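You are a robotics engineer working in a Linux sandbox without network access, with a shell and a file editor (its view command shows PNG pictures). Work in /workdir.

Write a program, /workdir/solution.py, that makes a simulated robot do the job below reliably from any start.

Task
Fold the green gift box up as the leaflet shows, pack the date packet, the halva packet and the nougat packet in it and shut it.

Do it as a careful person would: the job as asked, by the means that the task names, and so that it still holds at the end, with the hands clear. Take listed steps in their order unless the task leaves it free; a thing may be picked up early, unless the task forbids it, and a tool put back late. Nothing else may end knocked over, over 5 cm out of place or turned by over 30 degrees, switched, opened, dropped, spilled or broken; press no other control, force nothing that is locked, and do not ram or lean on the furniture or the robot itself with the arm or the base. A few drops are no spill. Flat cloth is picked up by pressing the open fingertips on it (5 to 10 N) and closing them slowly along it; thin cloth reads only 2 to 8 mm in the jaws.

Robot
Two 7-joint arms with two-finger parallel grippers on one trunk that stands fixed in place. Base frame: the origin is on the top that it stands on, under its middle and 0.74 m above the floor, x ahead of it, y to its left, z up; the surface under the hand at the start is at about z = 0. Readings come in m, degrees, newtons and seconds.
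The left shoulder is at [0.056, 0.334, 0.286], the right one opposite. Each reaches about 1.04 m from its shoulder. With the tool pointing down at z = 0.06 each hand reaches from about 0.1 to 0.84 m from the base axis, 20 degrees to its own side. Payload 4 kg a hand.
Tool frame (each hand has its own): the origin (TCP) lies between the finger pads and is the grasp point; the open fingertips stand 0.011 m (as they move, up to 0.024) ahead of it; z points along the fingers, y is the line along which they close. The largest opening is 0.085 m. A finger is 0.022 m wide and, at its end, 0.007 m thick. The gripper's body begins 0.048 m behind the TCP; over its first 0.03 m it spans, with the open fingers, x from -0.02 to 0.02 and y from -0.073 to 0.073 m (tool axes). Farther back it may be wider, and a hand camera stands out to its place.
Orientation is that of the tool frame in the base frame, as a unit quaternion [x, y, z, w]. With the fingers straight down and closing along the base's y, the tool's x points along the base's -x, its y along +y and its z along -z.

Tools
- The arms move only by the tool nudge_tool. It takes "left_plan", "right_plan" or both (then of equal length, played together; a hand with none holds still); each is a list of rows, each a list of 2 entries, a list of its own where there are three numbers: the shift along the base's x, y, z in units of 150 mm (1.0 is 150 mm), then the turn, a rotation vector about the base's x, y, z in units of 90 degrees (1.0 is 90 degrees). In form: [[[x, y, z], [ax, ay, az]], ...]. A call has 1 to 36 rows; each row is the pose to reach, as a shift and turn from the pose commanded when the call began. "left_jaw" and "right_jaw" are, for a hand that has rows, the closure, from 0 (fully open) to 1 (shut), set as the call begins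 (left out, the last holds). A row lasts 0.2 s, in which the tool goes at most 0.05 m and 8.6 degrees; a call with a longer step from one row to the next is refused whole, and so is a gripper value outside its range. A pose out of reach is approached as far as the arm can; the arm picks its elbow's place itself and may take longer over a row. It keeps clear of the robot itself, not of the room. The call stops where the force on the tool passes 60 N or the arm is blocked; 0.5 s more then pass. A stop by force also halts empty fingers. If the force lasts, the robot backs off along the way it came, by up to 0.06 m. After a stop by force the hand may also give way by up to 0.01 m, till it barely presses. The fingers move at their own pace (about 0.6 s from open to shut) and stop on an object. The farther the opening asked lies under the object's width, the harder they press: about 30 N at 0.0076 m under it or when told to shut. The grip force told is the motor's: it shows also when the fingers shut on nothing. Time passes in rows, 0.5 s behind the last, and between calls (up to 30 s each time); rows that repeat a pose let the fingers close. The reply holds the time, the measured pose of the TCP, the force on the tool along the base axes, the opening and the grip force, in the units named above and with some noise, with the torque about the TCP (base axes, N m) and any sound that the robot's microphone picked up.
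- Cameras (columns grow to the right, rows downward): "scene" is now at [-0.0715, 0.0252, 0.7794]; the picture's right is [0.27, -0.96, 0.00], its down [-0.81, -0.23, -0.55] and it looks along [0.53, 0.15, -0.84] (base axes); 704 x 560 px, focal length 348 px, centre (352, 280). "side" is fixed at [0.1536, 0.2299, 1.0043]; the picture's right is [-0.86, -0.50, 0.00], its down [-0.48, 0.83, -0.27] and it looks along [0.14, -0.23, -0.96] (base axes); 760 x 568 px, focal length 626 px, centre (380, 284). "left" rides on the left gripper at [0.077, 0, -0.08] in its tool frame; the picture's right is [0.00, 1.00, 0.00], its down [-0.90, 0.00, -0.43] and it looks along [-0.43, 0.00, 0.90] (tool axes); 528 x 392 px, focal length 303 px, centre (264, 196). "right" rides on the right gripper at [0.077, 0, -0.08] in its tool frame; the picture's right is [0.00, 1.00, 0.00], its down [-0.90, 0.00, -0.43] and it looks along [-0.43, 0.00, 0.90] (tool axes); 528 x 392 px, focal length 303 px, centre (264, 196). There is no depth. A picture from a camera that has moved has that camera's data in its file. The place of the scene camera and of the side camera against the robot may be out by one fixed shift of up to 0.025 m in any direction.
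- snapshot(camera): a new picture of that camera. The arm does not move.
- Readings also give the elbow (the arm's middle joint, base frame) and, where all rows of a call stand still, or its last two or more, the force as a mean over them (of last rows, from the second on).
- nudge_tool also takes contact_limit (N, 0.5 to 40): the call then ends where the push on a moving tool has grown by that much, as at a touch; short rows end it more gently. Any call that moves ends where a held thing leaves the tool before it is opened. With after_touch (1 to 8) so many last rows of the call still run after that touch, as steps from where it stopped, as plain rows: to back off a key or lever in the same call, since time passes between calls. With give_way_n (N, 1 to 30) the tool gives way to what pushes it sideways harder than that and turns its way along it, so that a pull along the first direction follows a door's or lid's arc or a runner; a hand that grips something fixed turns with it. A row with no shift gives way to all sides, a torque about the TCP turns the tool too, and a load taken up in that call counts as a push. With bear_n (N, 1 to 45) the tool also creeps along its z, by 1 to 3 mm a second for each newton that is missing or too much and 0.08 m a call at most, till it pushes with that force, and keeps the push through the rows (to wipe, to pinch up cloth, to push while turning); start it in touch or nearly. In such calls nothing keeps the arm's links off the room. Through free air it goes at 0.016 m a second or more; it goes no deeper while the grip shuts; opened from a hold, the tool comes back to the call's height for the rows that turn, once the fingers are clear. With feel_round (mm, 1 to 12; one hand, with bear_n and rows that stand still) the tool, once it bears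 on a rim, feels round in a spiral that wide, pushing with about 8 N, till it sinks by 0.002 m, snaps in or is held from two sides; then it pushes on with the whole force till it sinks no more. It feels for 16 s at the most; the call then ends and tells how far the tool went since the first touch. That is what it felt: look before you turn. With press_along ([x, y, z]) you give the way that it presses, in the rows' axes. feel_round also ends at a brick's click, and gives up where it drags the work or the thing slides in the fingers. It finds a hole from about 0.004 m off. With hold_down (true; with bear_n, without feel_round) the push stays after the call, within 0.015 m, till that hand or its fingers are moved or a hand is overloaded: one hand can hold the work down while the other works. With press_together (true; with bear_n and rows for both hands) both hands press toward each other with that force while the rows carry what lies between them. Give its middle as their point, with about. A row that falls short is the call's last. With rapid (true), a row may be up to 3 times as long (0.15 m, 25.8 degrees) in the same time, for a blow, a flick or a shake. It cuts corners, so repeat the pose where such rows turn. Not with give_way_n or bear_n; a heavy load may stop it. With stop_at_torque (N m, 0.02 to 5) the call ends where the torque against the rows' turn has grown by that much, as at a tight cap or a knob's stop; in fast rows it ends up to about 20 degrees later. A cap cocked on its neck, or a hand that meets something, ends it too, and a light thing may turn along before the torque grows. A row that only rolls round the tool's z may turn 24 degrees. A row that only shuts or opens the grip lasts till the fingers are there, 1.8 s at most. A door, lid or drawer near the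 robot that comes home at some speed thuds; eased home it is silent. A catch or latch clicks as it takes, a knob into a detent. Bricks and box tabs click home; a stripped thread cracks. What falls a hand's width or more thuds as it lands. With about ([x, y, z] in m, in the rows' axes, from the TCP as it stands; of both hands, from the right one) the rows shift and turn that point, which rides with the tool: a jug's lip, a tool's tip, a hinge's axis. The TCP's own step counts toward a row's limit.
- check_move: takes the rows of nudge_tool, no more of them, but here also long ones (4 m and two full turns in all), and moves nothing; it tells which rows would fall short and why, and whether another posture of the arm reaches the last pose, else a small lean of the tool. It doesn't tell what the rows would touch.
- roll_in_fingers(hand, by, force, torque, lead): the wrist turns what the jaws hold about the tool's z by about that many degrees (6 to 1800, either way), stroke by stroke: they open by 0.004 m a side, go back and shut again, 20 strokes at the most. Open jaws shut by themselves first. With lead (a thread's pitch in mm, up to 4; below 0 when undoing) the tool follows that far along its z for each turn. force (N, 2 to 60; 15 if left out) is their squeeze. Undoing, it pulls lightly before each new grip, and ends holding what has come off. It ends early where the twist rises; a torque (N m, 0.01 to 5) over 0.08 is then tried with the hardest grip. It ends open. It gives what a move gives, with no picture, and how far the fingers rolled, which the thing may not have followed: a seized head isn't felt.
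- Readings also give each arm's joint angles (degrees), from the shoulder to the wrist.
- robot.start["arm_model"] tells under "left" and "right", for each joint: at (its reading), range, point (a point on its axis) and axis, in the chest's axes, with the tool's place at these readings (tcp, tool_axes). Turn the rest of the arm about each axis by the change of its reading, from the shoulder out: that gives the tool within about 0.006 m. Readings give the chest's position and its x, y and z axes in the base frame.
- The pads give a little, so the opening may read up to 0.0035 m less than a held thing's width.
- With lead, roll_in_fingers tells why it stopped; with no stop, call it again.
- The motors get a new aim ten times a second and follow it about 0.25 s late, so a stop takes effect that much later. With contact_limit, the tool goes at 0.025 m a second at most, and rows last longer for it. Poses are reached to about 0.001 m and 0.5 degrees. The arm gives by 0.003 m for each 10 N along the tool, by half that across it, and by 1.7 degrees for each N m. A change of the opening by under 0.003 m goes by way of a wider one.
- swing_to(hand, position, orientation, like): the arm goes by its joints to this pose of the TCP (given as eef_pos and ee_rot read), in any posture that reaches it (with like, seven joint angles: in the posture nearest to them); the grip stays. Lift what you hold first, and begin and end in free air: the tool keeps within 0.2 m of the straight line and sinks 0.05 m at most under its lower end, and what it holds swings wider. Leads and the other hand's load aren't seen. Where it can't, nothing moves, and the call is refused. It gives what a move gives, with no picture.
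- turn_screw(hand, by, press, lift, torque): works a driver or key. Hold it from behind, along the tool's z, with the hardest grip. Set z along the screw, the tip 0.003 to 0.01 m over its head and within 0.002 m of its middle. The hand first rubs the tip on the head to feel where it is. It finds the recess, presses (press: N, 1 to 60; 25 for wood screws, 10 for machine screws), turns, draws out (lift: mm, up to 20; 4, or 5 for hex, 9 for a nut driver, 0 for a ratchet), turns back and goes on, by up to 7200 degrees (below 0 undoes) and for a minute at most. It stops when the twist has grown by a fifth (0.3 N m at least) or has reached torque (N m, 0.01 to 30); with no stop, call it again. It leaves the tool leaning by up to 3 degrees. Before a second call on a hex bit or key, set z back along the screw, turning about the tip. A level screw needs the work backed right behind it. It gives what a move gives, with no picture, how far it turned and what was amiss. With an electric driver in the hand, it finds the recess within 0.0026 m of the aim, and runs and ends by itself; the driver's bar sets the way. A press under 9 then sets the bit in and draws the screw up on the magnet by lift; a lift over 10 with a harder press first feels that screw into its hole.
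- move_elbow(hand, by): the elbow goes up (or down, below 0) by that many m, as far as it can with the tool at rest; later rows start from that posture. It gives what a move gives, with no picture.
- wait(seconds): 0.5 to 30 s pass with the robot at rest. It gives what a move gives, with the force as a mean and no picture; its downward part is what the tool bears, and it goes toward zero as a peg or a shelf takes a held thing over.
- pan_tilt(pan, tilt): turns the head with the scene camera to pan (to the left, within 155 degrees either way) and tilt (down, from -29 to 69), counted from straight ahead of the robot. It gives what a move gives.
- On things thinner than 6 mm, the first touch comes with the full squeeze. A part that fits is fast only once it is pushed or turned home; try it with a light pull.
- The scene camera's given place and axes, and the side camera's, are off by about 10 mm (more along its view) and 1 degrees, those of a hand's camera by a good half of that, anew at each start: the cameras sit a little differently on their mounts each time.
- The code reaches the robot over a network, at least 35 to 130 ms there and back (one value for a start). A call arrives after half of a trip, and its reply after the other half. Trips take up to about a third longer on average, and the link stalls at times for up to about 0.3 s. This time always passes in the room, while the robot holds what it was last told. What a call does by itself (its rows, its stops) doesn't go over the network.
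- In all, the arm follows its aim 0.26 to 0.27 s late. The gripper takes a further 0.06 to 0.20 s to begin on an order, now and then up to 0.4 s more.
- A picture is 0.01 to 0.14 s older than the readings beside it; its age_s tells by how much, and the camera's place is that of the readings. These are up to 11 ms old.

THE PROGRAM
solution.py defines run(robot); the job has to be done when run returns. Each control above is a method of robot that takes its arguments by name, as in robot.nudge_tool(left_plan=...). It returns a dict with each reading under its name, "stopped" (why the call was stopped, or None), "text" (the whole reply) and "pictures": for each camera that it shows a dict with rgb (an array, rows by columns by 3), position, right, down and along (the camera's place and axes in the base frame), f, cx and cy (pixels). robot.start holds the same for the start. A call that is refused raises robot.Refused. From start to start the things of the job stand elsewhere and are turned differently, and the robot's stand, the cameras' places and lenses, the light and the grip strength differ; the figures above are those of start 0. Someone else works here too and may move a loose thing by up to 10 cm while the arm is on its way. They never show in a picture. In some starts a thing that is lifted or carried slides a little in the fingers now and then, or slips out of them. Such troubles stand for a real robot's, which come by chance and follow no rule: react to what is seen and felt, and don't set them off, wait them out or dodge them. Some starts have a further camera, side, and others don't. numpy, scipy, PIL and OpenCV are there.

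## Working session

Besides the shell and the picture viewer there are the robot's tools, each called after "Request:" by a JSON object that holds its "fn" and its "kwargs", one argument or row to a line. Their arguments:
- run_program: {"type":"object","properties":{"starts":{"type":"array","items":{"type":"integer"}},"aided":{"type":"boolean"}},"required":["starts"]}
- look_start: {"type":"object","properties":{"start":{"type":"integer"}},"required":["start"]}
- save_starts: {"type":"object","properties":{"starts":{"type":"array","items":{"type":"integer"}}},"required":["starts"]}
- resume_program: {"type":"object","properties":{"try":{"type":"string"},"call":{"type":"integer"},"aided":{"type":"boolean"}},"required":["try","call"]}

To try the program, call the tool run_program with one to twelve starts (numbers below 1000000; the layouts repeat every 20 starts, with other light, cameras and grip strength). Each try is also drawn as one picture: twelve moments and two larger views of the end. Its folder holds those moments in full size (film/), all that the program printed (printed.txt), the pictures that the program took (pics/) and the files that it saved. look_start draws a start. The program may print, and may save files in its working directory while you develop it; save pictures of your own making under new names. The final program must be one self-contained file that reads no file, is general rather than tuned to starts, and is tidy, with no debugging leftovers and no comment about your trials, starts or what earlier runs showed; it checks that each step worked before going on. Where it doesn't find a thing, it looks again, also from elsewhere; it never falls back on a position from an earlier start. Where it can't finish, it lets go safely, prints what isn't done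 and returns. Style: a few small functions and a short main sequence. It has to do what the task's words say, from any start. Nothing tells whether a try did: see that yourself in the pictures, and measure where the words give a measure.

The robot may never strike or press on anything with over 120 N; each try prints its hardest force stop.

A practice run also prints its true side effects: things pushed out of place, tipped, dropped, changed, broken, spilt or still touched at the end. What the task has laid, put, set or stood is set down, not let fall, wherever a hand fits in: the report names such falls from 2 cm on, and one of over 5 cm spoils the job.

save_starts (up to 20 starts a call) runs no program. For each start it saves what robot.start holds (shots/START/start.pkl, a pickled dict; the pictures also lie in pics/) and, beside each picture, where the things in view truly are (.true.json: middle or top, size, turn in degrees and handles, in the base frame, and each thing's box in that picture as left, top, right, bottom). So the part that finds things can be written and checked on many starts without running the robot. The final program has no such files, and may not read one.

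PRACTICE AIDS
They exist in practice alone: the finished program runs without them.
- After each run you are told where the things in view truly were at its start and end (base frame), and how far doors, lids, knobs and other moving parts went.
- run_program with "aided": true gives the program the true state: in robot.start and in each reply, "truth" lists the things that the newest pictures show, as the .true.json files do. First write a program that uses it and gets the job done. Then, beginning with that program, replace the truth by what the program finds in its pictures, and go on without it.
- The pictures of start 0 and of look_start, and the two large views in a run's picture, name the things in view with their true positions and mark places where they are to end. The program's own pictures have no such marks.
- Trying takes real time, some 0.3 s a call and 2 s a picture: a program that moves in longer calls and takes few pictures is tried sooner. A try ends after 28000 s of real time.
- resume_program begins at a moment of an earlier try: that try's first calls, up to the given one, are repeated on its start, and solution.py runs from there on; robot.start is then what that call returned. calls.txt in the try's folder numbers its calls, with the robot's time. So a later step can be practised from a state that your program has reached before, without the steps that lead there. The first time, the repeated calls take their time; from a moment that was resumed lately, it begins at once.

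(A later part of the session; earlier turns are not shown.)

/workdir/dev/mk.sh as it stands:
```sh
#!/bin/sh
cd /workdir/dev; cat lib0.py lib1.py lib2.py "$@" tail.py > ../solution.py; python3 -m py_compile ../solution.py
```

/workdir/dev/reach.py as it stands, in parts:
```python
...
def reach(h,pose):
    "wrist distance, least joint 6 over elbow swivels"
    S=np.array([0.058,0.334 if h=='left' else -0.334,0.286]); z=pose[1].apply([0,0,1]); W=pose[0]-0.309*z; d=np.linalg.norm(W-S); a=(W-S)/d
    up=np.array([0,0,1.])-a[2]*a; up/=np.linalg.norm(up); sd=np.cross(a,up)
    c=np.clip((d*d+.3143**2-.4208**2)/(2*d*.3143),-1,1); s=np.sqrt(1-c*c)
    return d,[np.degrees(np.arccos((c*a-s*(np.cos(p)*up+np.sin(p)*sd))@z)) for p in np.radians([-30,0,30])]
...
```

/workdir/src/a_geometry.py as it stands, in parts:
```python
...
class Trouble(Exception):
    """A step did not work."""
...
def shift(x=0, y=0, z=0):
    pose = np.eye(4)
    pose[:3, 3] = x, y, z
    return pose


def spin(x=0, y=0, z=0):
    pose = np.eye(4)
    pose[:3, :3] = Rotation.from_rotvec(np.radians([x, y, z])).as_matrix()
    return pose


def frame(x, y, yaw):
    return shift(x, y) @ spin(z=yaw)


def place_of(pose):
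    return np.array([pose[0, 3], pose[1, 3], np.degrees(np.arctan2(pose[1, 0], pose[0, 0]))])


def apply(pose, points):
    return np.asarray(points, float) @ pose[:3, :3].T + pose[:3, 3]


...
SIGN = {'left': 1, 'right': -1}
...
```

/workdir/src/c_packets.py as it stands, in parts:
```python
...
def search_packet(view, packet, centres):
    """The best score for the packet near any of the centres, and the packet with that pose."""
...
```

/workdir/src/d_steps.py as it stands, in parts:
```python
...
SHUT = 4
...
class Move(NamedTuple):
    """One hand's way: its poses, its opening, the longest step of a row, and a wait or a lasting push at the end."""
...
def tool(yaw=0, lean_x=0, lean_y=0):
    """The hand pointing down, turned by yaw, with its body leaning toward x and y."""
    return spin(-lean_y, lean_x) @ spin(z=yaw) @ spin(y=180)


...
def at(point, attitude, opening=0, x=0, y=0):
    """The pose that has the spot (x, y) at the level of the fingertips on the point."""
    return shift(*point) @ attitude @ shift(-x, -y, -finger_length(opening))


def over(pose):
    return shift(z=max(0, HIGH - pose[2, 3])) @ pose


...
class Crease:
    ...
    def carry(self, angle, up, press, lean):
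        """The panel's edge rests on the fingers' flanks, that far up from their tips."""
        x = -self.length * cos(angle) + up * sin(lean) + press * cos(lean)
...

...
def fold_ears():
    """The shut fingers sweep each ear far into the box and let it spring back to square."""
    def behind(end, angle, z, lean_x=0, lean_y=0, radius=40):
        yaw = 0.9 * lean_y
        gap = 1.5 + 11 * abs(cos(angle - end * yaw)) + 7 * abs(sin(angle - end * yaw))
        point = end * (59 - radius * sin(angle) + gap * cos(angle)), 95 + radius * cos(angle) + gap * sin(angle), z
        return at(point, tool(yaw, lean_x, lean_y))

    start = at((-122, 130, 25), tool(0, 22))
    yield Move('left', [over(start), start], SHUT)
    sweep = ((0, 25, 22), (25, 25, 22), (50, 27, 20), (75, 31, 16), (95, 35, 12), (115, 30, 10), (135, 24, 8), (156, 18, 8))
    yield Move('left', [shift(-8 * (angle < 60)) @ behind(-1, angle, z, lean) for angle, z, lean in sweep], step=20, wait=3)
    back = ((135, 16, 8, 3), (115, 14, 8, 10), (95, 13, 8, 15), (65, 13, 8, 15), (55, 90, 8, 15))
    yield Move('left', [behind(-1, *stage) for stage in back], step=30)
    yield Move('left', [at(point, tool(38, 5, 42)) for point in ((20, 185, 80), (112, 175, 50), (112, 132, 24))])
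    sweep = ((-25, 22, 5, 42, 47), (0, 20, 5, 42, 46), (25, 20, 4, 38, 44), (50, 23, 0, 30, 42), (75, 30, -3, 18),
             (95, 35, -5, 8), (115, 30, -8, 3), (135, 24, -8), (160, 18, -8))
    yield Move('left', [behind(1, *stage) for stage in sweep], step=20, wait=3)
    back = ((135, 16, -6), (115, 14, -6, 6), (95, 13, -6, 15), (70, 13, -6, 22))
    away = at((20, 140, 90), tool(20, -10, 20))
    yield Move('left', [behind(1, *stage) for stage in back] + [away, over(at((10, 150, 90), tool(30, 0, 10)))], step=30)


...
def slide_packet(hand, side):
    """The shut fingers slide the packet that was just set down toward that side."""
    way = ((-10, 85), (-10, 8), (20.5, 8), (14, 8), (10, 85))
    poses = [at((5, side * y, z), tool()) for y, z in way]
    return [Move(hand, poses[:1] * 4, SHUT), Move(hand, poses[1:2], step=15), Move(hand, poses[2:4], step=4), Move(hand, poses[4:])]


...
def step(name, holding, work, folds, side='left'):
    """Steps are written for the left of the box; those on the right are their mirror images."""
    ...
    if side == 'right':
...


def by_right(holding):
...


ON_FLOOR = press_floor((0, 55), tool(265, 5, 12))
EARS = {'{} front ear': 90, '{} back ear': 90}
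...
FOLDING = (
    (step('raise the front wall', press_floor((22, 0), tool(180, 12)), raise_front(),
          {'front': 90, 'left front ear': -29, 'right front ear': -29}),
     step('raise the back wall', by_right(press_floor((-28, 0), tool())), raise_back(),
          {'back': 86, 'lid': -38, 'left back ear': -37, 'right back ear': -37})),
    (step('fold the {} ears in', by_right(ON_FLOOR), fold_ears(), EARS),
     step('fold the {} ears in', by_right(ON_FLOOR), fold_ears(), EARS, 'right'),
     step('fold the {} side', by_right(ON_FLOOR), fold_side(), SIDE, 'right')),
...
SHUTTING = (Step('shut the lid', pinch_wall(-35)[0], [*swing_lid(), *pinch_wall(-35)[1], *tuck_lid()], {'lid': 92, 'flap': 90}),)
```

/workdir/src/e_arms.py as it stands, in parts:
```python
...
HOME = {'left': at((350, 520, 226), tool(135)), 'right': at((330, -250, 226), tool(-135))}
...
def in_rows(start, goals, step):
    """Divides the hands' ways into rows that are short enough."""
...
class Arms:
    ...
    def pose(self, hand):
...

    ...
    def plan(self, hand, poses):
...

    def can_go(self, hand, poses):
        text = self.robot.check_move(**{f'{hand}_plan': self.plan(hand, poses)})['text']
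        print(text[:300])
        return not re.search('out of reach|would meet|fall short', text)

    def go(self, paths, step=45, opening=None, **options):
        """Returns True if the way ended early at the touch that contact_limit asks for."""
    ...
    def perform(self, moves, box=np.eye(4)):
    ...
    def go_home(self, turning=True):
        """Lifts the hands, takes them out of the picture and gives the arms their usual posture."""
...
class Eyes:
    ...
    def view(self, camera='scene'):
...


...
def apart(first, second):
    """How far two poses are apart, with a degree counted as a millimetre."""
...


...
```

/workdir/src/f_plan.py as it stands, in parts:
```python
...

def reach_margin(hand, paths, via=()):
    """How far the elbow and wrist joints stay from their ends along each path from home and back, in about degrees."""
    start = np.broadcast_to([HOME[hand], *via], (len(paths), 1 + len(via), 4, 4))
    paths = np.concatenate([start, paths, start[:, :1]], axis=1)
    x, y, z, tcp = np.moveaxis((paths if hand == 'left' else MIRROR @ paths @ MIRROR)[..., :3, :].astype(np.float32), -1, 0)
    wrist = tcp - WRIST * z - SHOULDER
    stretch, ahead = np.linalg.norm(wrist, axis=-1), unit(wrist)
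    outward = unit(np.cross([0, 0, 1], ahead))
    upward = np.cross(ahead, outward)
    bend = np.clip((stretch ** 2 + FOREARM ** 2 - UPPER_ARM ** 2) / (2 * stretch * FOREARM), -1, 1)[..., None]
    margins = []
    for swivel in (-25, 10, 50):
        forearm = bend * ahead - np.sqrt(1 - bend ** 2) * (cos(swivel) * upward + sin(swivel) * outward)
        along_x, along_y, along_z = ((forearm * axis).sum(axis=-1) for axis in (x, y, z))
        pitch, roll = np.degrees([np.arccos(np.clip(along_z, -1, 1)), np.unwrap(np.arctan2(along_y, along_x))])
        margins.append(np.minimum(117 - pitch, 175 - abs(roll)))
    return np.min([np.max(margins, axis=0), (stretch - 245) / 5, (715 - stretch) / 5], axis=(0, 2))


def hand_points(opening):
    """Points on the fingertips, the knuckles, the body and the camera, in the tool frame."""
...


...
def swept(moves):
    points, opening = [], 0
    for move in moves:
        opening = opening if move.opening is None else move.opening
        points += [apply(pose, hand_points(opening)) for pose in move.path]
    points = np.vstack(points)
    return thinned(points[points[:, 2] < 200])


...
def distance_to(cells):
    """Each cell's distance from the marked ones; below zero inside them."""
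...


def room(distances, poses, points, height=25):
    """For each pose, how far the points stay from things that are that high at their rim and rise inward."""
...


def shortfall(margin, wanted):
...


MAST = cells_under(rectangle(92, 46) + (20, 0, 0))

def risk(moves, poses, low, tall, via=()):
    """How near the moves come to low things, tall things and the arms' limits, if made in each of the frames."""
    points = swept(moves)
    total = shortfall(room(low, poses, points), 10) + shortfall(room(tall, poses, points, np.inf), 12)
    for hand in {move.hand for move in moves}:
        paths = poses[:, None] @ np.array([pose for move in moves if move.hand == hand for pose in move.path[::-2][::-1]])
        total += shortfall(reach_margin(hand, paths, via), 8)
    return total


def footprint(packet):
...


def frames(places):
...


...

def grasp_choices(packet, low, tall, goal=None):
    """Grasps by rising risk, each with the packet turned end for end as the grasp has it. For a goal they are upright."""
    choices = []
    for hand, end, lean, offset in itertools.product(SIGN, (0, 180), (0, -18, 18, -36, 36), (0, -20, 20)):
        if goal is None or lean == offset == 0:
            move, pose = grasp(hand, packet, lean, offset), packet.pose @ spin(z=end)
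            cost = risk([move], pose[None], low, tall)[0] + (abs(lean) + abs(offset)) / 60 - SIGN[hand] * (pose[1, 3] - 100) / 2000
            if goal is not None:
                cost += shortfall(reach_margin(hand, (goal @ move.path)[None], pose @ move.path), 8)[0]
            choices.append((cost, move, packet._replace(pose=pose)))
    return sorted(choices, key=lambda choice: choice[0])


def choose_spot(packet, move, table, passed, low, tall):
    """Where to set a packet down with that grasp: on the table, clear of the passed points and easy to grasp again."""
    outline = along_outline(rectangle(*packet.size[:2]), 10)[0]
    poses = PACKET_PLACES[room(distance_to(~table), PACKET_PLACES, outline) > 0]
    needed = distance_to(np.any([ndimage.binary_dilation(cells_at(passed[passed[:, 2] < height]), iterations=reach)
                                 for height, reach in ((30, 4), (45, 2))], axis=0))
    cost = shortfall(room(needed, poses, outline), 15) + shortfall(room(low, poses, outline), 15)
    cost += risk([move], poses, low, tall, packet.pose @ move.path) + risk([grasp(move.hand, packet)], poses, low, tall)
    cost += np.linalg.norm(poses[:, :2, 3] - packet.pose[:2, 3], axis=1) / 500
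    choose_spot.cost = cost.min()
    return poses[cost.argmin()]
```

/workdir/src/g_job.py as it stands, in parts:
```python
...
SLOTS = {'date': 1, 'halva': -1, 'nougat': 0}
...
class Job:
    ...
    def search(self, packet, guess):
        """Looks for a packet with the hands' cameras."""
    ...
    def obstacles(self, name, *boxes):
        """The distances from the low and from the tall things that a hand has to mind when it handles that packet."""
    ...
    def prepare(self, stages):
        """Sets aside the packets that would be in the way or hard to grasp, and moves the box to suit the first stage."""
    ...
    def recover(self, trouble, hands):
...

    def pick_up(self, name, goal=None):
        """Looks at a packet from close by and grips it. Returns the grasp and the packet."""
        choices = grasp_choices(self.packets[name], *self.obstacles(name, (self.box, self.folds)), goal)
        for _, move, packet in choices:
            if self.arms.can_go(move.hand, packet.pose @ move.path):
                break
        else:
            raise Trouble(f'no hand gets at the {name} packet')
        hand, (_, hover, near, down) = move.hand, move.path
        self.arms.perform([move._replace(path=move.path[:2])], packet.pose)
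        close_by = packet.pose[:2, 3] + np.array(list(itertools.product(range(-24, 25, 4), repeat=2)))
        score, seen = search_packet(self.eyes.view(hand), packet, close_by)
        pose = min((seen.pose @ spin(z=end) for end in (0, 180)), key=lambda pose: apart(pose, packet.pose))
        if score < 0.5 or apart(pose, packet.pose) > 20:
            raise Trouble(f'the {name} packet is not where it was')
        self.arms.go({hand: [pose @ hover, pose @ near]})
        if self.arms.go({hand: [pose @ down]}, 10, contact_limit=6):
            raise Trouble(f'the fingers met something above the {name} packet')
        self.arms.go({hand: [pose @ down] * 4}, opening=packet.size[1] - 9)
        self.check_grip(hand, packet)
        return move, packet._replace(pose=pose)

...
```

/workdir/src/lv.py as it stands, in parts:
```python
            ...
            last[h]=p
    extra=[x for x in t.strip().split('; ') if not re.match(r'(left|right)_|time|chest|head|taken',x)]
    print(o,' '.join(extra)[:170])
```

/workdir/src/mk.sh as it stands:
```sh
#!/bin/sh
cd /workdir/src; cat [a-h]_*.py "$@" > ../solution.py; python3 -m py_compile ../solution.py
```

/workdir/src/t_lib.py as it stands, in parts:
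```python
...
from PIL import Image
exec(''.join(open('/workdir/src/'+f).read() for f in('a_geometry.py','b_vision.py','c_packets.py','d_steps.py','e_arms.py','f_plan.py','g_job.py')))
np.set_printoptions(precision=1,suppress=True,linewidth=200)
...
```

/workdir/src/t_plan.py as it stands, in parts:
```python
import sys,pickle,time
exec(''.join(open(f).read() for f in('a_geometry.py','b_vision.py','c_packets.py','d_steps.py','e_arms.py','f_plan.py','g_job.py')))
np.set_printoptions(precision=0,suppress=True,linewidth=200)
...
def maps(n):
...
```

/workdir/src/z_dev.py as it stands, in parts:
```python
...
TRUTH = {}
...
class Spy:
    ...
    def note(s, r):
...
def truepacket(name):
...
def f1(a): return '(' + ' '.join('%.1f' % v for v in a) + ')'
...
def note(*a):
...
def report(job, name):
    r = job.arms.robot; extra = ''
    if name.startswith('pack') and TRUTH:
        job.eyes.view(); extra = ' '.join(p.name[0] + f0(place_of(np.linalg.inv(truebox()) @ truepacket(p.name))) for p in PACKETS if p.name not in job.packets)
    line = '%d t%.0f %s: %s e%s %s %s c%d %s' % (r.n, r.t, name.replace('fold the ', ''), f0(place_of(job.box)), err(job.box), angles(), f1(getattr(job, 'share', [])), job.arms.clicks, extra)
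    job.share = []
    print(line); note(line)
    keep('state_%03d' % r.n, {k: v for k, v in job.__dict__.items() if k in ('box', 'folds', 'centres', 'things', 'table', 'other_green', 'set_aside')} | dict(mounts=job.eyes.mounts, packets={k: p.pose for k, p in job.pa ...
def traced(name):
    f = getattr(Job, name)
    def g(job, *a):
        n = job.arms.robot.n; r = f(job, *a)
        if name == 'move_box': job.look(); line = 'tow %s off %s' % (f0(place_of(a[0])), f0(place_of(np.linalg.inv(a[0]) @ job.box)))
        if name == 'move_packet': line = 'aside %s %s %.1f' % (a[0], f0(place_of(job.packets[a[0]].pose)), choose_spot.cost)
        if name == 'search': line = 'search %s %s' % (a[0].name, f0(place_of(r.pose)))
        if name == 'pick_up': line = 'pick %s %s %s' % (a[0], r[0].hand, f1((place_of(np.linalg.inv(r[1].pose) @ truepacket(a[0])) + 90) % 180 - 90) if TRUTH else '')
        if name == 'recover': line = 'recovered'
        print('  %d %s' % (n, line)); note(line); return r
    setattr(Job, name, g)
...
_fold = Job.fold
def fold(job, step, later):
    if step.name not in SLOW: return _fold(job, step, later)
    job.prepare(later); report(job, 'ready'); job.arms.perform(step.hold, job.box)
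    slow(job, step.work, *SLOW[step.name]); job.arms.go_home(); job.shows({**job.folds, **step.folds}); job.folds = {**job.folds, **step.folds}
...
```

```bash
cd /workdir/src; python3 - <<'EOF'
s=open('d_steps.py').read()
i=s.index("    start = at((-122"); j=s.index("    back = ((135, 16, 8, 3)")
s=s[:i]+'''    start = at((-108, 122, 14), tool(0, -4))
    yield Move('left', [over(start), start], SHUT)
    sweep = ((0, 14, -4), (25, 18, -5), (50, 24, -5), (75, 31, -3), (95, 35, 0), (115, 30, 4), (135, 24, 8), (156, 18, 8))
    yield Move('left', [behind(-1, *stage) for stage in sweep], step=20, wait=3)
'''+s[j:]
s=s.replace('''    (step('fold the {} ears in', by_right(ON_FLOOR), fold_ears(), EARS),
     step(''','''    (step('fold the {} ears in', by_right(ON_FLOOR), fold_ears(), EARS),),
    (step(''')
open('d_steps.py','w').write(s)
s=open('f_plan.py').read()
s=s.replace("(stretch - 245) / 5","(stretch - 236) / 2.5")
s=s.replace('''    points, opening = [], 0
    for move in moves:
        opening = opening if move.opening is None else move.opening
        points += [apply(pose, hand_points(opening)) for pose in move.path]
''','''    points, last = [], {}
    for move in moves:
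        start, opening = last.get(move.hand, (move.path[0], 0))
        last[move.hand] = move.path[-1], opening if move.opening is None else move.opening
        shape = hand_points(last[move.hand][1])
        points += [apply(pose, shape) for pose, in in_rows([start], zip(move.path), 25)]
''')
open('f_plan.py','w').write(s)
EOF
grep -n "def hand\|def body\|def clear" -A14 ../dev/geo.py | cut -c1-200 | head -50; cat > t_dbg.py <<'EOF'
from t_plan import *
def show(n,si,place=None):
    things,table,P,box=maps(n); pose=(box if place is None else frame(*place))[None]; things=distance_to(things)
    print(n,place_of(pose[0]))
    for s in (FOLDING+(SHUTTING,))[si]:
        moves=s.hold+s.work; o='   %-24s'%s.name
        for hand in SIGN:
            path=np.array([p for m in moves if m.hand==hand for p in m.path]); pts=swept([m for m in moves if m.hand==hand])
            k=np.argmin([room(things,pose,p[None])[0] for p in pts])
            o+=' %s reach %3.0f mast %3.0f things %3.0f at %s'%(hand[0],reach_margin(hand,pose[:,None]@path)[0],room(distance_to(MAST),pose,pts,height=np.inf)[0],room(things,pose,pts)[0],apply(pose[0],pts[k]))
        pts=swept(moves)
        for p in P:
            dd=distance_to(footprint(p)); r=room(dd,pose,pts)[0]
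            if r<20: k=np.argmin([room(dd,pose,q[None])[0] for q in pts]); o+=' | %s %.0f at %s'%(p.name,r,apply(pose[0],pts[k]))
        print(o)
if __name__=='__main__':
    for a in sys.argv[1:]: a=eval(a); show(*a)
EOF
python3 t_dbg.py "0,1,(346,101,0)"
```

```text
57:def clear(pose,w,ang,lim=8,skip=()):
58-    T=frames(ang); out=[]
59-    for g,q in place(pose,w).items():
60-        if q[:,2].min()<lim and not g.startswith('tip'): out.append((q[:,2].min(),g,'table'))
61-        for k in P:
62-            if k in skip: continue
63-            l=(q-T[k][:3,3])@T[k][:3,:3]; l=l[abs(l[:,2]-1.5)<lim+2]
64-            if len(l):
65-                d=pdist(l,P[k][3]).min()
66-                if d<lim: out.append((d,g,k))
67-    return ' '.join('%s/%s %.0f'%(g,k,d) for d,g,k in sorted(out))
68-def apart(p1,w1,p2,w2):
69-    a=place(p1,w1); b=place(p2,w2)
70-    d=min((cKDTree(a[i]).query(b[j][::3])[0].min(),i,j) for i in a for j in b)
71-    return '%s/%s %.0f'%(d[1],d[2],d[0])
0 [346. 101.   0.]
   fold the left ears in    l reach -14 mast 194 things  26 at [349. 390. 106.] r reach  40 mast 228 things 133 at [360. -62.  57.] | date 7 at [470. 309.  72.]
```

```bash
cd /workdir/src; sed -n 30,56p ../dev/geo.py | cut -c1-220; grep -n "^15[0-9] \|^16[0-9] " ../runs/040_start0/log.txt | head -0; ls ../runs/040_start0 | tr '\n' ' ' | cut -c1-300; python3 - <<'EOF'
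import cv2,numpy as np
d='/workdir/runs/040_start0/'
cv2.imwrite('/workdir/v/m.png',np.hstack([cv2.resize(cv2.imread(d+'s_%02d_scene.png'%k)[130:330,200:440],None,fx=2,fy=2,interpolation=cv2.INTER_CUBIC) for k in (16,17,18)]))
EOF
```

```text
    e=np.linalg.norm(q[:,None,:2]-a-t[...,None]*d,axis=2).min(1)
    c=((a[:,1]>q[:,1:2])!=(b[:,1]>q[:,1:2]))&(q[:,:1]<a[:,0]+(q[:,1:2]-a[:,1])*d[:,0]/np.where(d[:,1]==0,1e-9,d[:,1]))
    e[c.sum(1)%2==1]=0
    return np.hypot(e,q[:,2]-1.5)-1.5
def tipz(w): return np.sqrt(57.5**2-(w/2-5.5)**2)-33.1
def boxpts(x,y,z,h=3):
    g=[np.linspace(a,b,max(2,int(abs(b-a)/h)+1)) for a,b in(x,y,z)]; G=np.stack(np.meshgrid(*g,indexing='ij'),-1)
    m=np.zeros(G.shape[:3],bool); m[[0,-1]]=m[:,[0,-1]]=m[:,:,[0,-1]]=True
    return G[m]
def cyl(r,z0,z1,h=5):
    a=np.linspace(0,2*np.pi,int(2*np.pi*r/h),endpoint=False); z=np.linspace(z0,z1,int(abs(z1-z0)/h)+2)
    return np.array([(r*np.cos(t),r*np.sin(t),k) for t in a for k in z])
_c={}
def grip(w):
    w=round(w)
    if w in _c: return _c[w]
    t=tipz(w); h=w/2; K=61+12*w/85; G={}
    zs=np.array([t,t-24,t-37,t-50,-63,-80,-95]); ys=np.array([h+7,h+7,h+14,min(h+31,K),K,K,40])
    for s,n in((1,'+'),(-1,'-')):
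        G['tip'+n]=boxpts((-11,11),(s*h,s*(h+7)),(t-24,t),2); L=[]
        for z in np.arange(t-24,-95,-2.5):
            yo=np.interp(-z,-zs,ys); yi=h if z>t-37 else np.interp(-z,[37-t,72],[h,8]); x=11 if z>t-37 else 19.5
            L.append(boxpts((-x,x),(s*yi,s*yo),(z,z-.01)))
        G['link'+n]=np.vstack(L)
    G['base']=np.vstack([cyl(38,-66,-140),boxpts((-19.5,19.5),(-30,30),(-48,-66))]); G['wrist']=cyl(46,-140,-340,8); G['cam']=boxpts((40,100),(-46,46),(-52,-101),5)
    _c[w]=G; return G
def place(pose,w): return {k:pose[1].apply(v)+pose[0]*1000 for k,v in grip(w).items()}
calls.txt film film.png log.txt pics printed.txt s_02_right.png s_02_scene.png s_03_right.png s_03_scene.png s_04_right.png s_04_scene.png s_05_right.png s_05_scene.png s_06_right.png s_06_scene.png s_07_right.png s_07_scene.png s_08_right.png s_08_scene.png s_09_right.png s_09_scene.png s_10_right.
```

View /workdir/v/m.png

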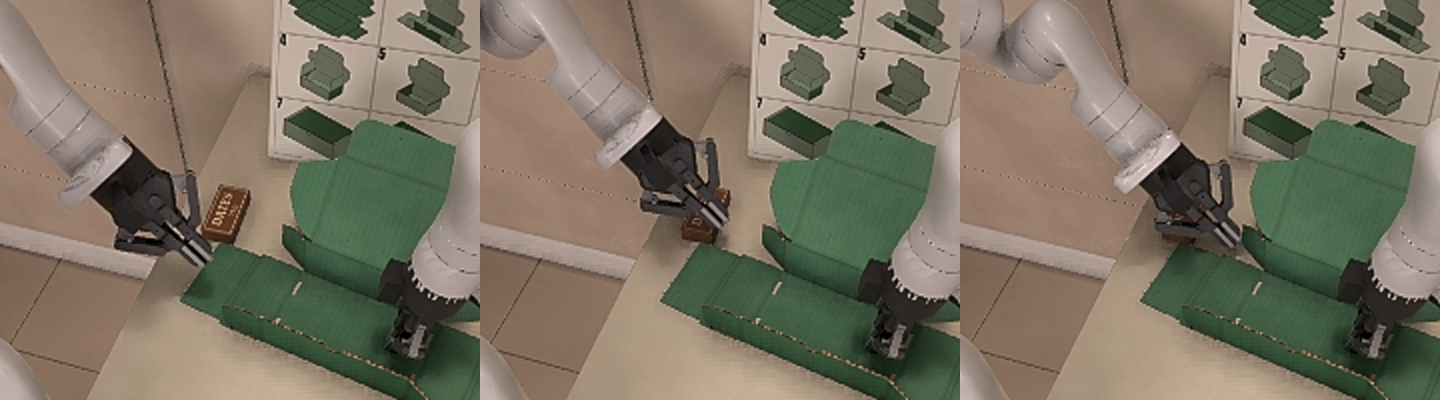

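```bash
cd /workdir/src; ./mk.sh z_dev.py; (python3 t_plan.py 0 1 2 3 4 5 6 7 8 9 > /tmp/p1.txt 2>&1 &  python3 t_plan.py 10 11 12 13 14 15 16 17 18 19 > /tmp/p2.txt 2>&1; wait); cat /tmp/p1.txt /tmp/p2.txt | tr -s ' ' | sed 's/\[ /[/g; s/\. / /g; s/\.\]/]/g'
```

```text
 0 [296 107 -3] | [285 100 0] 1.1 | [375 60 -18] 1.4 | [315 100 0] 1.4 | [330 100 -9] 1.1 | = 0.0 | = 0.0 | = 0.0 10s
 1 [323 88 -15] | [285 100 0] 1.2 | [375 80 -18] 1.4 | [345 100 0] 1.3 | [345 100 -9] 1.1 | = 0.0 | = 0.1 | = 0.0 13s
 2 [288 86 -1] | = 0.2 | [345 60 -27] 1.4 | [315 140 -9] 1.7 | [330 100 -9] 1.2 | = 0.0 | = 0.0 | = 0.0 12s
 3 [285 133 8] | [270 120 9] 1.1 | [345 60 -27] 1.6 | [315 140 -9] 1.7 | [330 100 -9] 1.2 | = 0.0 | = 0.0 | = 0.0
 awk2 date left 1.0 -> [510 320 120] 0.0 then -0.1
 awk9 halva right -0.1 -> [90 200 -90] 1.1 then 0.1 10s
 4 [302 65 26] | [285 120 0] 1.4 | [345 60 -27] 1.5 | [330 120 -9] 1.3 | [330 100 -9] 1.1 | = 0.0 | = 0.0 | = 0.0
 awk30 nougat right 2.6 -> [130 -80 0] 0.2 then -0.1 10s
 5 [334 67 9] | [300 120 9] 1.3 | [405 80 9] 1.4 | [390 100 0] 1.2 | = 0.0 | = 0.0 | [345 80 -9] 1.2 | = 0.0 10s
 6 [326 113 2] | [285 120 0] 1.2 | [345 60 -27] 1.5 | [330 100 0] 1.4 | [330 60 -9] 1.2 | = 0.0 | = 0.0 | = 0.0
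 awk38 nougat left 2.2 -> [130 -60 -90] 0.2 then -0.1 13s
 7 [347 102 32] | [270 180 0] 1.6 | [345 140 -36] 1.5 | [345 160 -9] 1.3 | [345 140 -9] 1.1 | = 0.0 | [315 140 -18] 1.2 | = 0.0 10s
 8 [302 120 -17] | [285 140 -9] 1.1 | [345 120 -36] 1.4 | [285 160 0] 1.5 | [330 100 -9] 1.3 | = 0.0 | = 0.1 | = 0.0 10s
 9 [291 194 18] | [255 180 9] 2.4 | [330 140 -36] 2.7 | [330 200 -9] 1.4 | = 0.0 | [315 200 -9] 1.1 | [300 100 0] 1.4 | = 0.0
 block nougat right 1.4 -> [150 -100 -150] 0.3 then -0.1 9s
10 [250 214 -20] | [255 160 18] 1.6 | [360 120 -27] 1.9 | [300 200 -9] 1.5 | [300 160 -18] 1.2 | = 0.0 | = 0.1 | = 0.0 9s
11 [312 48 3] | [270 80 0] 1.2 | [345 60 -27] 1.4 | [315 140 18] 1.9 | [330 100 -9] 1.4 | = 0.0 | = 0.0 | = 0.0 10s
12 [315 125 1] | [285 120 0] 1.1 | [345 60 -27] 1.5 | [345 100 -9] 1.3 | = 0.0 | = 0.0 | = 0.2 | = 0.0
 awk7 nougat right 0.3 -> [110 -40 150] 0.0 then -0.1 11s
13 [352 124 33] | [285 220 0] 1.7 | [345 200 -36] 1.5 | [330 220 -9] 1.3 | [330 200 -9] 1.1 | = 0.0 | [300 160 -18] 1.3 | = 0.0
 awk10 nougat right 0.9 -> [90 80 -150] 0.0 then -0.0 11s
14 [325 358 -26] | [315 240 -27] 6.5 | [330 240 -36] 1.1 | [315 300 -36] 1.3 | [315 260 -9] 1.4 | = 0.3 | [315 160 -9] 4.7 | = 0.1
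 block halva right -0.0 -> [170 -20 -120] 0.6 then -0.1 8s
15 [278 127 27] | [285 120 9] 1.2 | [360 60 -27] 1.6 | [330 100 -9] 1.3 | = 0.0 | = 0.0 | = 0.0 | = 0.0 9s
16 [297 141 -9] | = 0.3 | [345 60 -27] 1.4 | [330 100 -9] 1.3 | = 0.0 | = 0.0 | = 0.0 | = 0.0 10s
17 [266 274 -24] | [255 200 -27] 2.6 | [330 240 -36] 2.6 | [345 260 -36] 1.1 | [315 220 -18] 1.3 | [300 200 -18] 1.1 | [300 180 -27] 1.1 | = 0.0
 block date left -0.2 -> [110 -100 60] 1.3 then 0.1
 block halva right -0.0 -> [290 -20 30] 3.7 then -0.1
 awk2 nougat right 1.5 -> [170 -40 150] 9.1 then 1.1 9s
18 [262 147 28] | [285 140 27] 1.1 | [360 100 -27] 1.7 | [315 160 -9] 1.4 | [330 140 -9] 1.1 | = 0.0 | [315 140 -18] 1.1 | = 0.0
 awk1 halva right -0.1 -> [170 -100 -60] 0.7 then -0.1
 awk3 nougat right 3.1 -> [470 -60 -120] 0.1 then -0.1 10s
19 [325 76 -11] | [285 100 0] 1.2 | [345 60 -27] 1.4 | [345 100 -9] 1.3 | = 0.0 | = 0.0 | = 0.1 | = 0.0 10s
```

Request:
{"fn": "run_program", "kwargs": {
  "starts": [0],
  "aided": true
}}

```text
start 0: the program ran to its end; ended at 862 s after 326 calls; force stops 0; side effects: gb halva was dropped, not set down; halva packet was let fall 24 cm into its place; picture: runs/041_start0/film.png
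truly, at the start (base frame, m): green gift box middle [0.296, 0.107, 0.002], turned -93.0 degrees; date packet middle [0.484, 0.315, 0.011], turned 0.0 degrees; green gift box inside top [0.3, 0.107, 0.003], turned -93.0 degrees; halva packet middle [0.55, -0.092, 0.01], turned -25.0 degrees; nougat packet middle [0.166, -0.127, 0.01], turned -169.0 degrees; brass thumb nut middle [0.495, -0.205, 0.007], turned 0.0 degrees; green gift box right lid wing middle [0.466, -0.01, 0.002], turned to 0.0 degrees (shut 90.0, open 0.0); tea glass middle [0.42, -0.28, 0.038], turned 0.0 degrees; green gift box right back ear middle [0.376, -0.018, 0.002], turned to 0.0 degrees (shut 90.0, open 0.0); wooden handle bar middle [0.335, -0.2, 0.007], turned 0.0 degrees; tea glass middle [0.5, -0.285, 0.038], turned 0.0 degrees; green gift box right inner wall middle [0.286, -0.084, 0.002], turned to 0.0 degrees (shut 90.0, open 0.0); green gift box right wall top middle [0.287, -0.053, 0.002], turned to 0.0 degrees (shut 90.0, open 0.0); green gift box left lid wing middle [0.477, 0.206, 0.002], turned to 0.0 degrees (shut 90.0, open 0.0); green gift box right outer wall middle [0.289, -0.02, 0.002], turned to -0.0 degrees (shut 90.0, open 0.0); green gift box left back ear middle [0.388, 0.223, 0.002], turned to 0.0 degrees (shut 90.0, open 0.0)
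truly, at the end (base frame, m): green gift box middle [0.331, 0.106, 0.002], turned -101.0 degrees; date packet middle [0.35, 0.161, 0.014], turned -11.0 degrees; green gift box inside top [0.335, 0.105, 0.003], turned -101.0 degrees; halva packet middle [0.329, 0.058, 0.013], turned -159.0 degrees; nougat packet middle [0.166, -0.127, 0.01], turned -169.0 degrees; green gift box tuck flap middle [0.461, 0.081, 0.172], turned to 52.8 degrees (shut 90.0, open 0.0); green gift box right lid wing middle [0.399, 0.007, 0.118], turned to 97.0 degrees (shut 90.0, open 0.0); green gift box lid middle [0.43, 0.087, 0.103], turned to -34.6 degrees (shut 90.0, open 0.0); green gift box right wall top middle [0.313, 0.012, 0.06], turned to 87.0 degrees (shut 90.0, open 0.0); green gift box left lid wing middle [0.431, 0.172, 0.118], turned to 97.4 degrees (shut 90.0, open 0.0); green gift box right inner wall middle [0.314, 0.016, 0.031], turned to 92.2 degrees (shut 90.0, open 0.0); green gift box right outer wall middle [0.312, 0.009, 0.031], turned to 89.5 degrees (shut 90.0, open 0.0); green gift box right back ear middle [0.348, 0.006, 0.031], turned to 89.5 degrees (shut 90.0, open 0.0); green gift box right front ear middle [0.281, 0.019, 0.029], turned to 89.5 degrees (shut 90.0, open 0.0); green gift box back wall middle [0.392, 0.094, 0.031], turned to 84.8 degrees (shut 90.0, open 0.0); green gift box front wall middle [0.273, 0.117, 0.03], turned to 90.0 degrees (shut 90.0, open 0.0)
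truly, parts that move: green gift box right lid wing turns from 90 (shut) to 0 (open) degrees: 0 at the start, -0.4 to 163.4 on the way, 97 at the end; green gift box right back ear turns from 90 (shut) to 0 (open) degrees: 0 at the start, -56.3 to 157.1 on the way, 89.5 at the end; green gift box right inner wall turns from 90 (shut) to 0 (open) degrees: 0 at the start, 0 to 103.4 on the way, 92.2 at the end; green gift box right wall top turns from 90 (shut) to 0 (open) degrees: 0 at the start, 0 to 89.4 on the way, 87 at the end; green gift box left lid wing turns from 90 (shut) to 0 (open) degrees: 0 at the start, 0 to 163.5 on the way, 97.4 at the end; green gift box right outer wall turns from 90 (shut) to 0 (open) degrees: -0 at the start, -0 to 90.5 on the way, 89.5 at the end; green gift box left back ear turns from 90 (shut) to 0 (open) degrees: 0 at the start, -56.3 to 158.9 on the way, 89.5 at the end; green gift box left inner wall turns from 90 (shut) to 0 (open) degrees: 0 at the start, 0 to 98.8 on the way, 87.8 at the end
25 t53 look at the table: (296 107 -3) e(0.2 0.0 -0.1)  () c0 
  26 tow (285 100 0) off (3 3 -0)
53 t161 raise the front wall: (291 102 -0) e(-0.2 -0.5 0.4) fw=91 lfe=-28 rfe=-28 (1.0 2718.0) c0 
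78 t238 raise the back wall: (291 104 -0) e(-0.6 0.1 0.3) bw=86 l=-37 lbe=-30 rbe=-30 (0.9 2353.0) c0 
  79 tow (375 60 -18) off (-0 1 0)
108 t337 left ears in: (375 62 -18) e(-0.4 -0.0 -0.3) bw=82 fw=87 lbe=90 lfe=89 (1.0 204.0) c0 
  109 tow (330 100 9) off (0 -1 -0)
138 t426 right ears in: (330 99 9) e(-0.6 -0.4 0.3) l=-40 rbe=89 rfe=88 (1.0 312.0) c0 
166 t491 right side: (330 98 9) e(-1.1 2.0 0.1) bw=84 riw=90 row=90 rwt=89 (1.0 2073.0) c2 
  167 tow (330 100 -9) off (1 2 0)
203 t580 left side: (331 102 -10) e(-1.2 -1.5 0.6) fw=90 liw=86 low=90 lwt=93 (1.0 1502.0) c4 
229 t650 left wing: (333 104 -10) e(-0.7 -1.4 0.3) l=-36 llw=97 (1.0 515.0) c4 
256 t717 right wing: (332 105 -11) e(-1.2 -1.5 0.1) rlw=97 (1.0 731.0) c4 
274 t758 flap: (332 106 -12) e(-1.0 -1.5 0.5) tf=53 (1.0 763.0) c4 
every row is in reach
  275 pick date left (2.0 -0.5 0.0)
the date packet is not in the fingers; trying again
  283 recovered
every row is in reach
  289 pick date left (1.5 0.5 0.0)
311 t833 pack the date packet: (332 106 -11) e(-1.2 -0.4 0.5)  () c4 d(8 58 -0)
every row is in reach
  312 pick halva right (0.7 -0.3 -1.0)
a hand cannot get where it should; trying again
Stopped: a hand cannot get where it should. Not done: pack the halva packet, pack the nougat packet, shut the lid.
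```

```bash
cd /workdir/src; sed -i "s/|chest|head|taken'/|chest|head|taken|(left|right) joints allow'/" lv.py; python3 lv.py 041 276 283 q; python3 lv.py 041 293 308;  python3 lv.py 041 313 326 q; grep "^32[2-3] " ../runs/041_start0/log.txt | grep -o "right_elbow.*" | cut -c1-700
```

```text
276 check None every row is in reach
277 nudge 768.4 j67 L(480 313 145) o66 q[-22  31 -35 104  22  51 156] R(330 -250 250) o40 q[ 24   0   8 117   0  62  28] 
278 snaps None 
279 nudge 770.0 L(481 317 60) o66 q[-18  39 -29 109  30  38 150] 
280 nudge 772.1 L(482 316 25) o66 q[-16  43 -26 110  33  33 147] 
281 nudge 774.2 j36 L(482 316 26) o45 q[-16  43 -26 110  33  33 147] R(330 -250 250) o40 q[ 24   0   8 117   0  62  28] 
#### pick date left (2.0 -0.5 0.0)
282 nudge 776.2 L(482 317 107) o36 q[-22  35 -34 106  26  46 153] stopped in row 4 (left hand): the held thing left the tool the commanded pose is now the measured one
283 nudge 777.1 
293 nudge 800.3 L(483 320 60) o67 R(330 -250 250) o55 
294 nudge 802.3 L(483 318 26) o67 
295 nudge 804.4 j36 L(483 318 26) o45 R(330 -250 250) o55 
#### pick date left (1.5 0.5 0.0)
296 nudge 806.0 L(482 318 106) o45 
297 nudge 807.6 L(378 338 106) o45 
298 nudge 810.0 L(341 130 107) o45 
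299 nudge 810.9 L(341 130 102) o45 
300 nudge 814.9 L(343 131 29) o45 stopped in row 8 (left hand): the force on the tool changed by as much as was asked the commanded pose now lies on the row's line, as far along as the tool got
301 nudge 816.3 j52 L(343 131 29) o52 R(330 -250 250) o55 
302 nudge 818.2 L(342 131 109) o52 
303 nudge 819.6 j4 L(335 96 108) o4 R(330 -250 250) o55 
304 nudge 821.4 L(334 96 31) o4 
305 nudge 824.1 L(339 119 32) o4 
306 nudge 825.1 L(339 116 108) o4 
307 nudge 830.1 L(350 499 249) o4 
308 nudge 831.0 L(350 520 249) o4 
313 check None every row is in reach
314 nudge 840.3 j67 L(350 519 250) o4 q[-40   9  -7 107   1  63  76] R(550 -92 146) o67 q[ 33  40  14  79 -11  61 -42] 
315 snaps None 
316 nudge 841.7 R(551 -93 62) o67 q[ 33  47  14  84 -13  50 -38] 
317 nudge 843.8 R(550 -92 25) o67 q[ 33  50  13  85 -14  46 -37] 
318 nudge 845.6 j36 L(350 519 250) o4 q[-40   9  -7 107   1  63  76] R(551 -92 25) o46 q[ 33  50  13  85 -14  46 -37] 
#### pick halva right (0.7 -0.3 -1.0)
319 nudge 848.2 R(550 -92 270) o46 q[ 34  34  16  66  -9  80 -42] 
320 nudge 851.1 R(304 -41 272) o46 q[  73   12   28  100   -6   68 -149] 
321 nudge 854.0 R(328 59 273) o46 q[  94   67  117   84  -67  117 -175] right hand out of reach, approached as far as the arm can: row 10 (row 10: joint 6, 7 at its end (1 is at the shoulder) short by 0.012 m and 7.0 degrees)
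322 nudge 855.7 j19 L(350 519 250) o19 q[-40   9  -7 107   1  63  76] R(328 58 273) o46 q[  94   67  117   84  -67  117 -175] 
323 nudge 857.5 j61 L(350 519 250) o19 q[-40   9  -7 107   1  63  76] R(328 58 273) o61 q[  94   67  117   84  -67  117 -175] heard: thud
324 nudge 858.5 R(328 55 272) o61 q[  94   67  117   84  -67  117 -175] right hand out of reach, approached as far as the arm can: row 2 (row 2: joint 6, 7 at its end (1 is at the shoulder) short by 0.014 m and 7.0 degrees)
325 nudge 860.4 j34 L(350 519 250) o34 q[-40   9  -7 107   1  63  76] R(328 55 272) o61 q[  94   67  117   84  -67  117 -175] 
326 nudge 862.0 j76 L(350 519 250) o34 q[-40   9  -7 107   1  63  76] R(328 55 272) o77 q[  94   67  117   84  -67  117 -175] 
#### end
right_elbow: [0.0473, 0.0599, 0.4417]; left joints allow a turn about the tool's z of: [100.0, -260.0]; chest position: [-0.0002, -0.0001, 0.2857]; chest axes: [[1.0, 0.0, 0.0], [0.0, 1.0, 0.0], [0.0, 0.0, 1.0]]; head pan, tilt: [15.9, 56.9]
right_elbow: [0.043, 0.0623, 0.4423]; right joints allow a turn about the tool's z of: [0.0, -360.0]; chest position: [-0.0002, -0.0001, 0.2857]; chest axes: [[1.0, 0.0, 0.0], [0.0, 1.0, 0.0], [0.0, 0.0, 1.0]]; head pan, tilt: [15.9, 56.9]; heard: thud
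```

```bash
cd /workdir/src; python3 - <<'EOF'
s=open('f_plan.py').read()
s=s.replace("def reach_margin(hand, paths, via=()):","def reach_margin(hand, paths):").replace('''    start = np.broadcast_to([HOME[hand], *via], (len(paths), 1 + len(via), 4, 4))
    paths = np.concatenate([start, paths, start[:, :1]], axis=1)''','''    home = np.broadcast_to(HOME[hand], (len(paths), 1, 4, 4))
    paths = np.concatenate([home, paths, home], axis=1)''')
s=s.replace("def risk(moves, poses, low, tall, via=()):","def risk(moves, poses, low, tall):").replace("reach_margin(hand, paths, via)","reach_margin(hand, paths)")
s=s.replace('''                cost += shortfall(reach_margin(hand, (goal @ move.path)[None], pose @ move.path), 8)[0]''','''                cost += shortfall(reach_margin(hand, (goal @ move.path)[None]), 8)[0] + abs(heading(hand, pose) - heading(hand, goal)) / 900''')
s=s.replace("risk([move], poses, low, tall, packet.pose @ move.path)","risk([move], poses, low, tall)")
s=s.replace('''def grasp_choices(''','''def heading(hand, pose):
    """The pose's yaw, counted the way round that the wrist can turn from home."""
    return (place_of(pose)[2] - 135 * SIGN[hand] + 180) % 360 - 180 + 135 * SIGN[hand]


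def route(hand, start, end, box, folds):
    """A carried packet's poses from above the start to above the end. It goes round the mast and the lid, and turns in the open."""
    def way_out(pose):
        x, y, _ = (np.linalg.inv(box) @ pose)[:3, 3]
        if x < 10 or 'back' not in folds:
            return [pose[:2, 3], np.maximum(pose[:2, 3], (180, -np.inf))]
        side = np.copysign(max(abs(y), 200), y)
        return list(apply(box, [(x, y, 0), (x, side, 0), (-20, side, 0)])[:, :2])

    first, last = way_out(start), way_out(end)[::-1]
    points = first + [(first[-1] + last[0]) / 2] + last
    yaws = np.interp(range(len(points)), (1, len(points) - 2), (heading(hand, start), heading(hand, end)))
    return shift(z=90) @ frames(np.c_[points, yaws])


def grasp_choices(''')
open('f_plan.py','w').write(s)

s=open('e_arms.py').read()
s=s.replace('''        text = self.robot.check_move(**{f'{hand}_plan': self.plan(hand, poses)})['text']
        print(text[:300])
        return not re.search('out of reach|would meet|fall short', text)''','''        return 'every row is in reach' in self.robot.check_move(**{f'{hand}_plan': self.plan(hand, poses)})['text']''')
open('e_arms.py','w').write(s)

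s=open('d_steps.py').read()
s=s.replace("way = ((-10, 85), (-10, 8), (20.5, 8), (14, 8), (10, 85))","way = ((-14, 85), (-14, 8), (18, 8), (12, 8), (10, 85))")
open('d_steps.py','w').write(s)

s=open('g_job.py').read()
i=s.index('    def pick_up'); j=s.index('    def fold(')
s=s[:i]+'''    def carry(self, choices, goal_for):
        """Carries a packet with the first of the grasps whose whole way is in reach. Returns the hand and the goal."""
        for _, move, packet in choices[:12]:
            hand, down, goal = move.hand, move.path[-1], goal_for(move, packet)
            way = route(hand, packet.pose, goal, self.box, self.folds) @ down
            if self.arms.can_go(hand, [*packet.pose @ move.path, *way, goal @ down]):
                break
        else:
            raise Trouble(f'no hand gets at the {packet.name} packet')
        way[0] = shift(z=90) @ self.grip(move, packet)
        try:
            for pose in way:
                self.arms.go({hand: [pose]}, 25)
                self.check_grip(hand, packet)
        finally:
            self.set_down(hand, packet, down[2, 3])
        return hand, goal

    def grip(self, move, packet):
        """Looks at a packet from close by and grips it. Returns the hand's pose."""
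        hand, (_, hover, near, down) = move.hand, move.path
        self.arms.perform([move._replace(path=move.path[:2])], packet.pose)
        close_by = packet.pose[:2, 3] + np.array(list(itertools.product(range(-24, 25, 4), repeat=2)))
        score, seen = search_packet(self.eyes.view(hand), packet, close_by)
        pose = min((seen.pose @ spin(z=end) for end in (0, 180)), key=lambda pose: apart(pose, packet.pose))
        self.seen = score, packet.name, pose
        if score < 0.5 or apart(pose, packet.pose) > 20:
            raise Trouble(f'the {packet.name} packet is not where it was')
        self.arms.go({hand: [pose @ hover, pose @ near]})
        if self.arms.go({hand: [pose @ down]}, 10, contact_limit=6):
            raise Trouble(f'the fingers met something above the {packet.name} packet')
        self.arms.go({hand: [pose @ down] * 4}, opening=packet.size[1] - 9)
        self.check_grip(hand, packet)
        return pose @ down

    def holds(self, hand, packet):
        return abs(self.arms.opening(hand) - packet.size[1]) < 6

    def check_grip(self, hand, packet):
        if not self.holds(hand, packet):
            raise Trouble(f'the {packet.name} packet is not in the fingers')

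    def set_down(self, hand, packet, height):
        """Lowers the packet in the fingers until it stands, and only then lets go."""
        self.check_grip(hand, packet)
        above = self.arms.aims[hand]
        self.arms.go({hand: [shift(z=height - 3 - above[2, 3]) @ above]}, 10, contact_limit=3)
        self.check_grip(hand, packet)
        self.arms.go({hand: [self.arms.aims[hand]] * 3}, opening=packet.size[1] + 7)
        self.arms.go({hand: [above]}, 15)

    def move_packet(self, name, passed, finished):
        now = self.box, self.folds
        _, spot = self.carry(grasp_choices(self.packets[name], *self.obstacles(name, now)),
                             lambda move, packet: choose_spot(packet, move, self.table, passed, *self.obstacles(name, now, finished)))
        self.packets[name], self.set_aside[name] = self.packets[name]._replace(pose=spot), spot[:2, 3]
        self.arms.go_home()

    def pack(self, name):
        """Sets a packet on the box's floor and slides it to its side, where the open fingers would not fit."""
        side = SLOTS[name]
        for _ in range(5):
            self.prepare([SHUTTING])
            try:
                goal = self.box @ shift(4, 26 * side)
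                choices = grasp_choices(self.packets[name], *self.obstacles(name, (self.box, self.folds)), goal)
                hand, _ = self.carry(choices, lambda *_: goal)
                if side:
                    self.arms.perform(slide_packet(hand, side), self.box)
                self.arms.go_home()
                del self.packets[name]
                return
            except Trouble as trouble:
                self.recover(trouble, SIGN)
        raise Trouble(f'the {name} packet cannot be packed')

'''+s[j:]
open('g_job.py','w').write(s)
s=open('z_dev.py').read()
s=s.replace("""        if name == 'pick_up': line = 'pick %s %s %s' % (a[0], r[0].hand, f1((place_of(np.linalg.inv(r[1].pose) @ truepacket(a[0])) + 90) % 180 - 90) if TRUTH else '')""","""        if name == 'grip': line = 'grip %s %s %.2f %s' % (a[1].name, a[0].hand, job.seen[0], f1((place_of(np.linalg.inv(job.seen[2]) @ truepacket(a[1].name)) + 90) % 180 - 90) if TRUTH else '')""").replace("'pick_up'","'grip'")
s=s.replace("print('  %d %s' % (n, line)); note(line); return r","if name not in ('move_box', 'recover'): print('  %d %s' % (n, line))\n        note(line); return r")
s=s.replace("    print(line); note(line)\n","    note(line)\n    if name.startswith(('pack', 'shut')) or name.endswith(('left side', 'flap')): print(line)\n")
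open('z_dev.py','w').write(s)
s=open('d_steps.py').read()
s=s.replace("at((5, side * y, z), tool())","at((4, side * y, z), tool())")
open('d_steps.py','w').write(s)
EOF
./mk.sh z_dev.py
```

```text
(no output)
```

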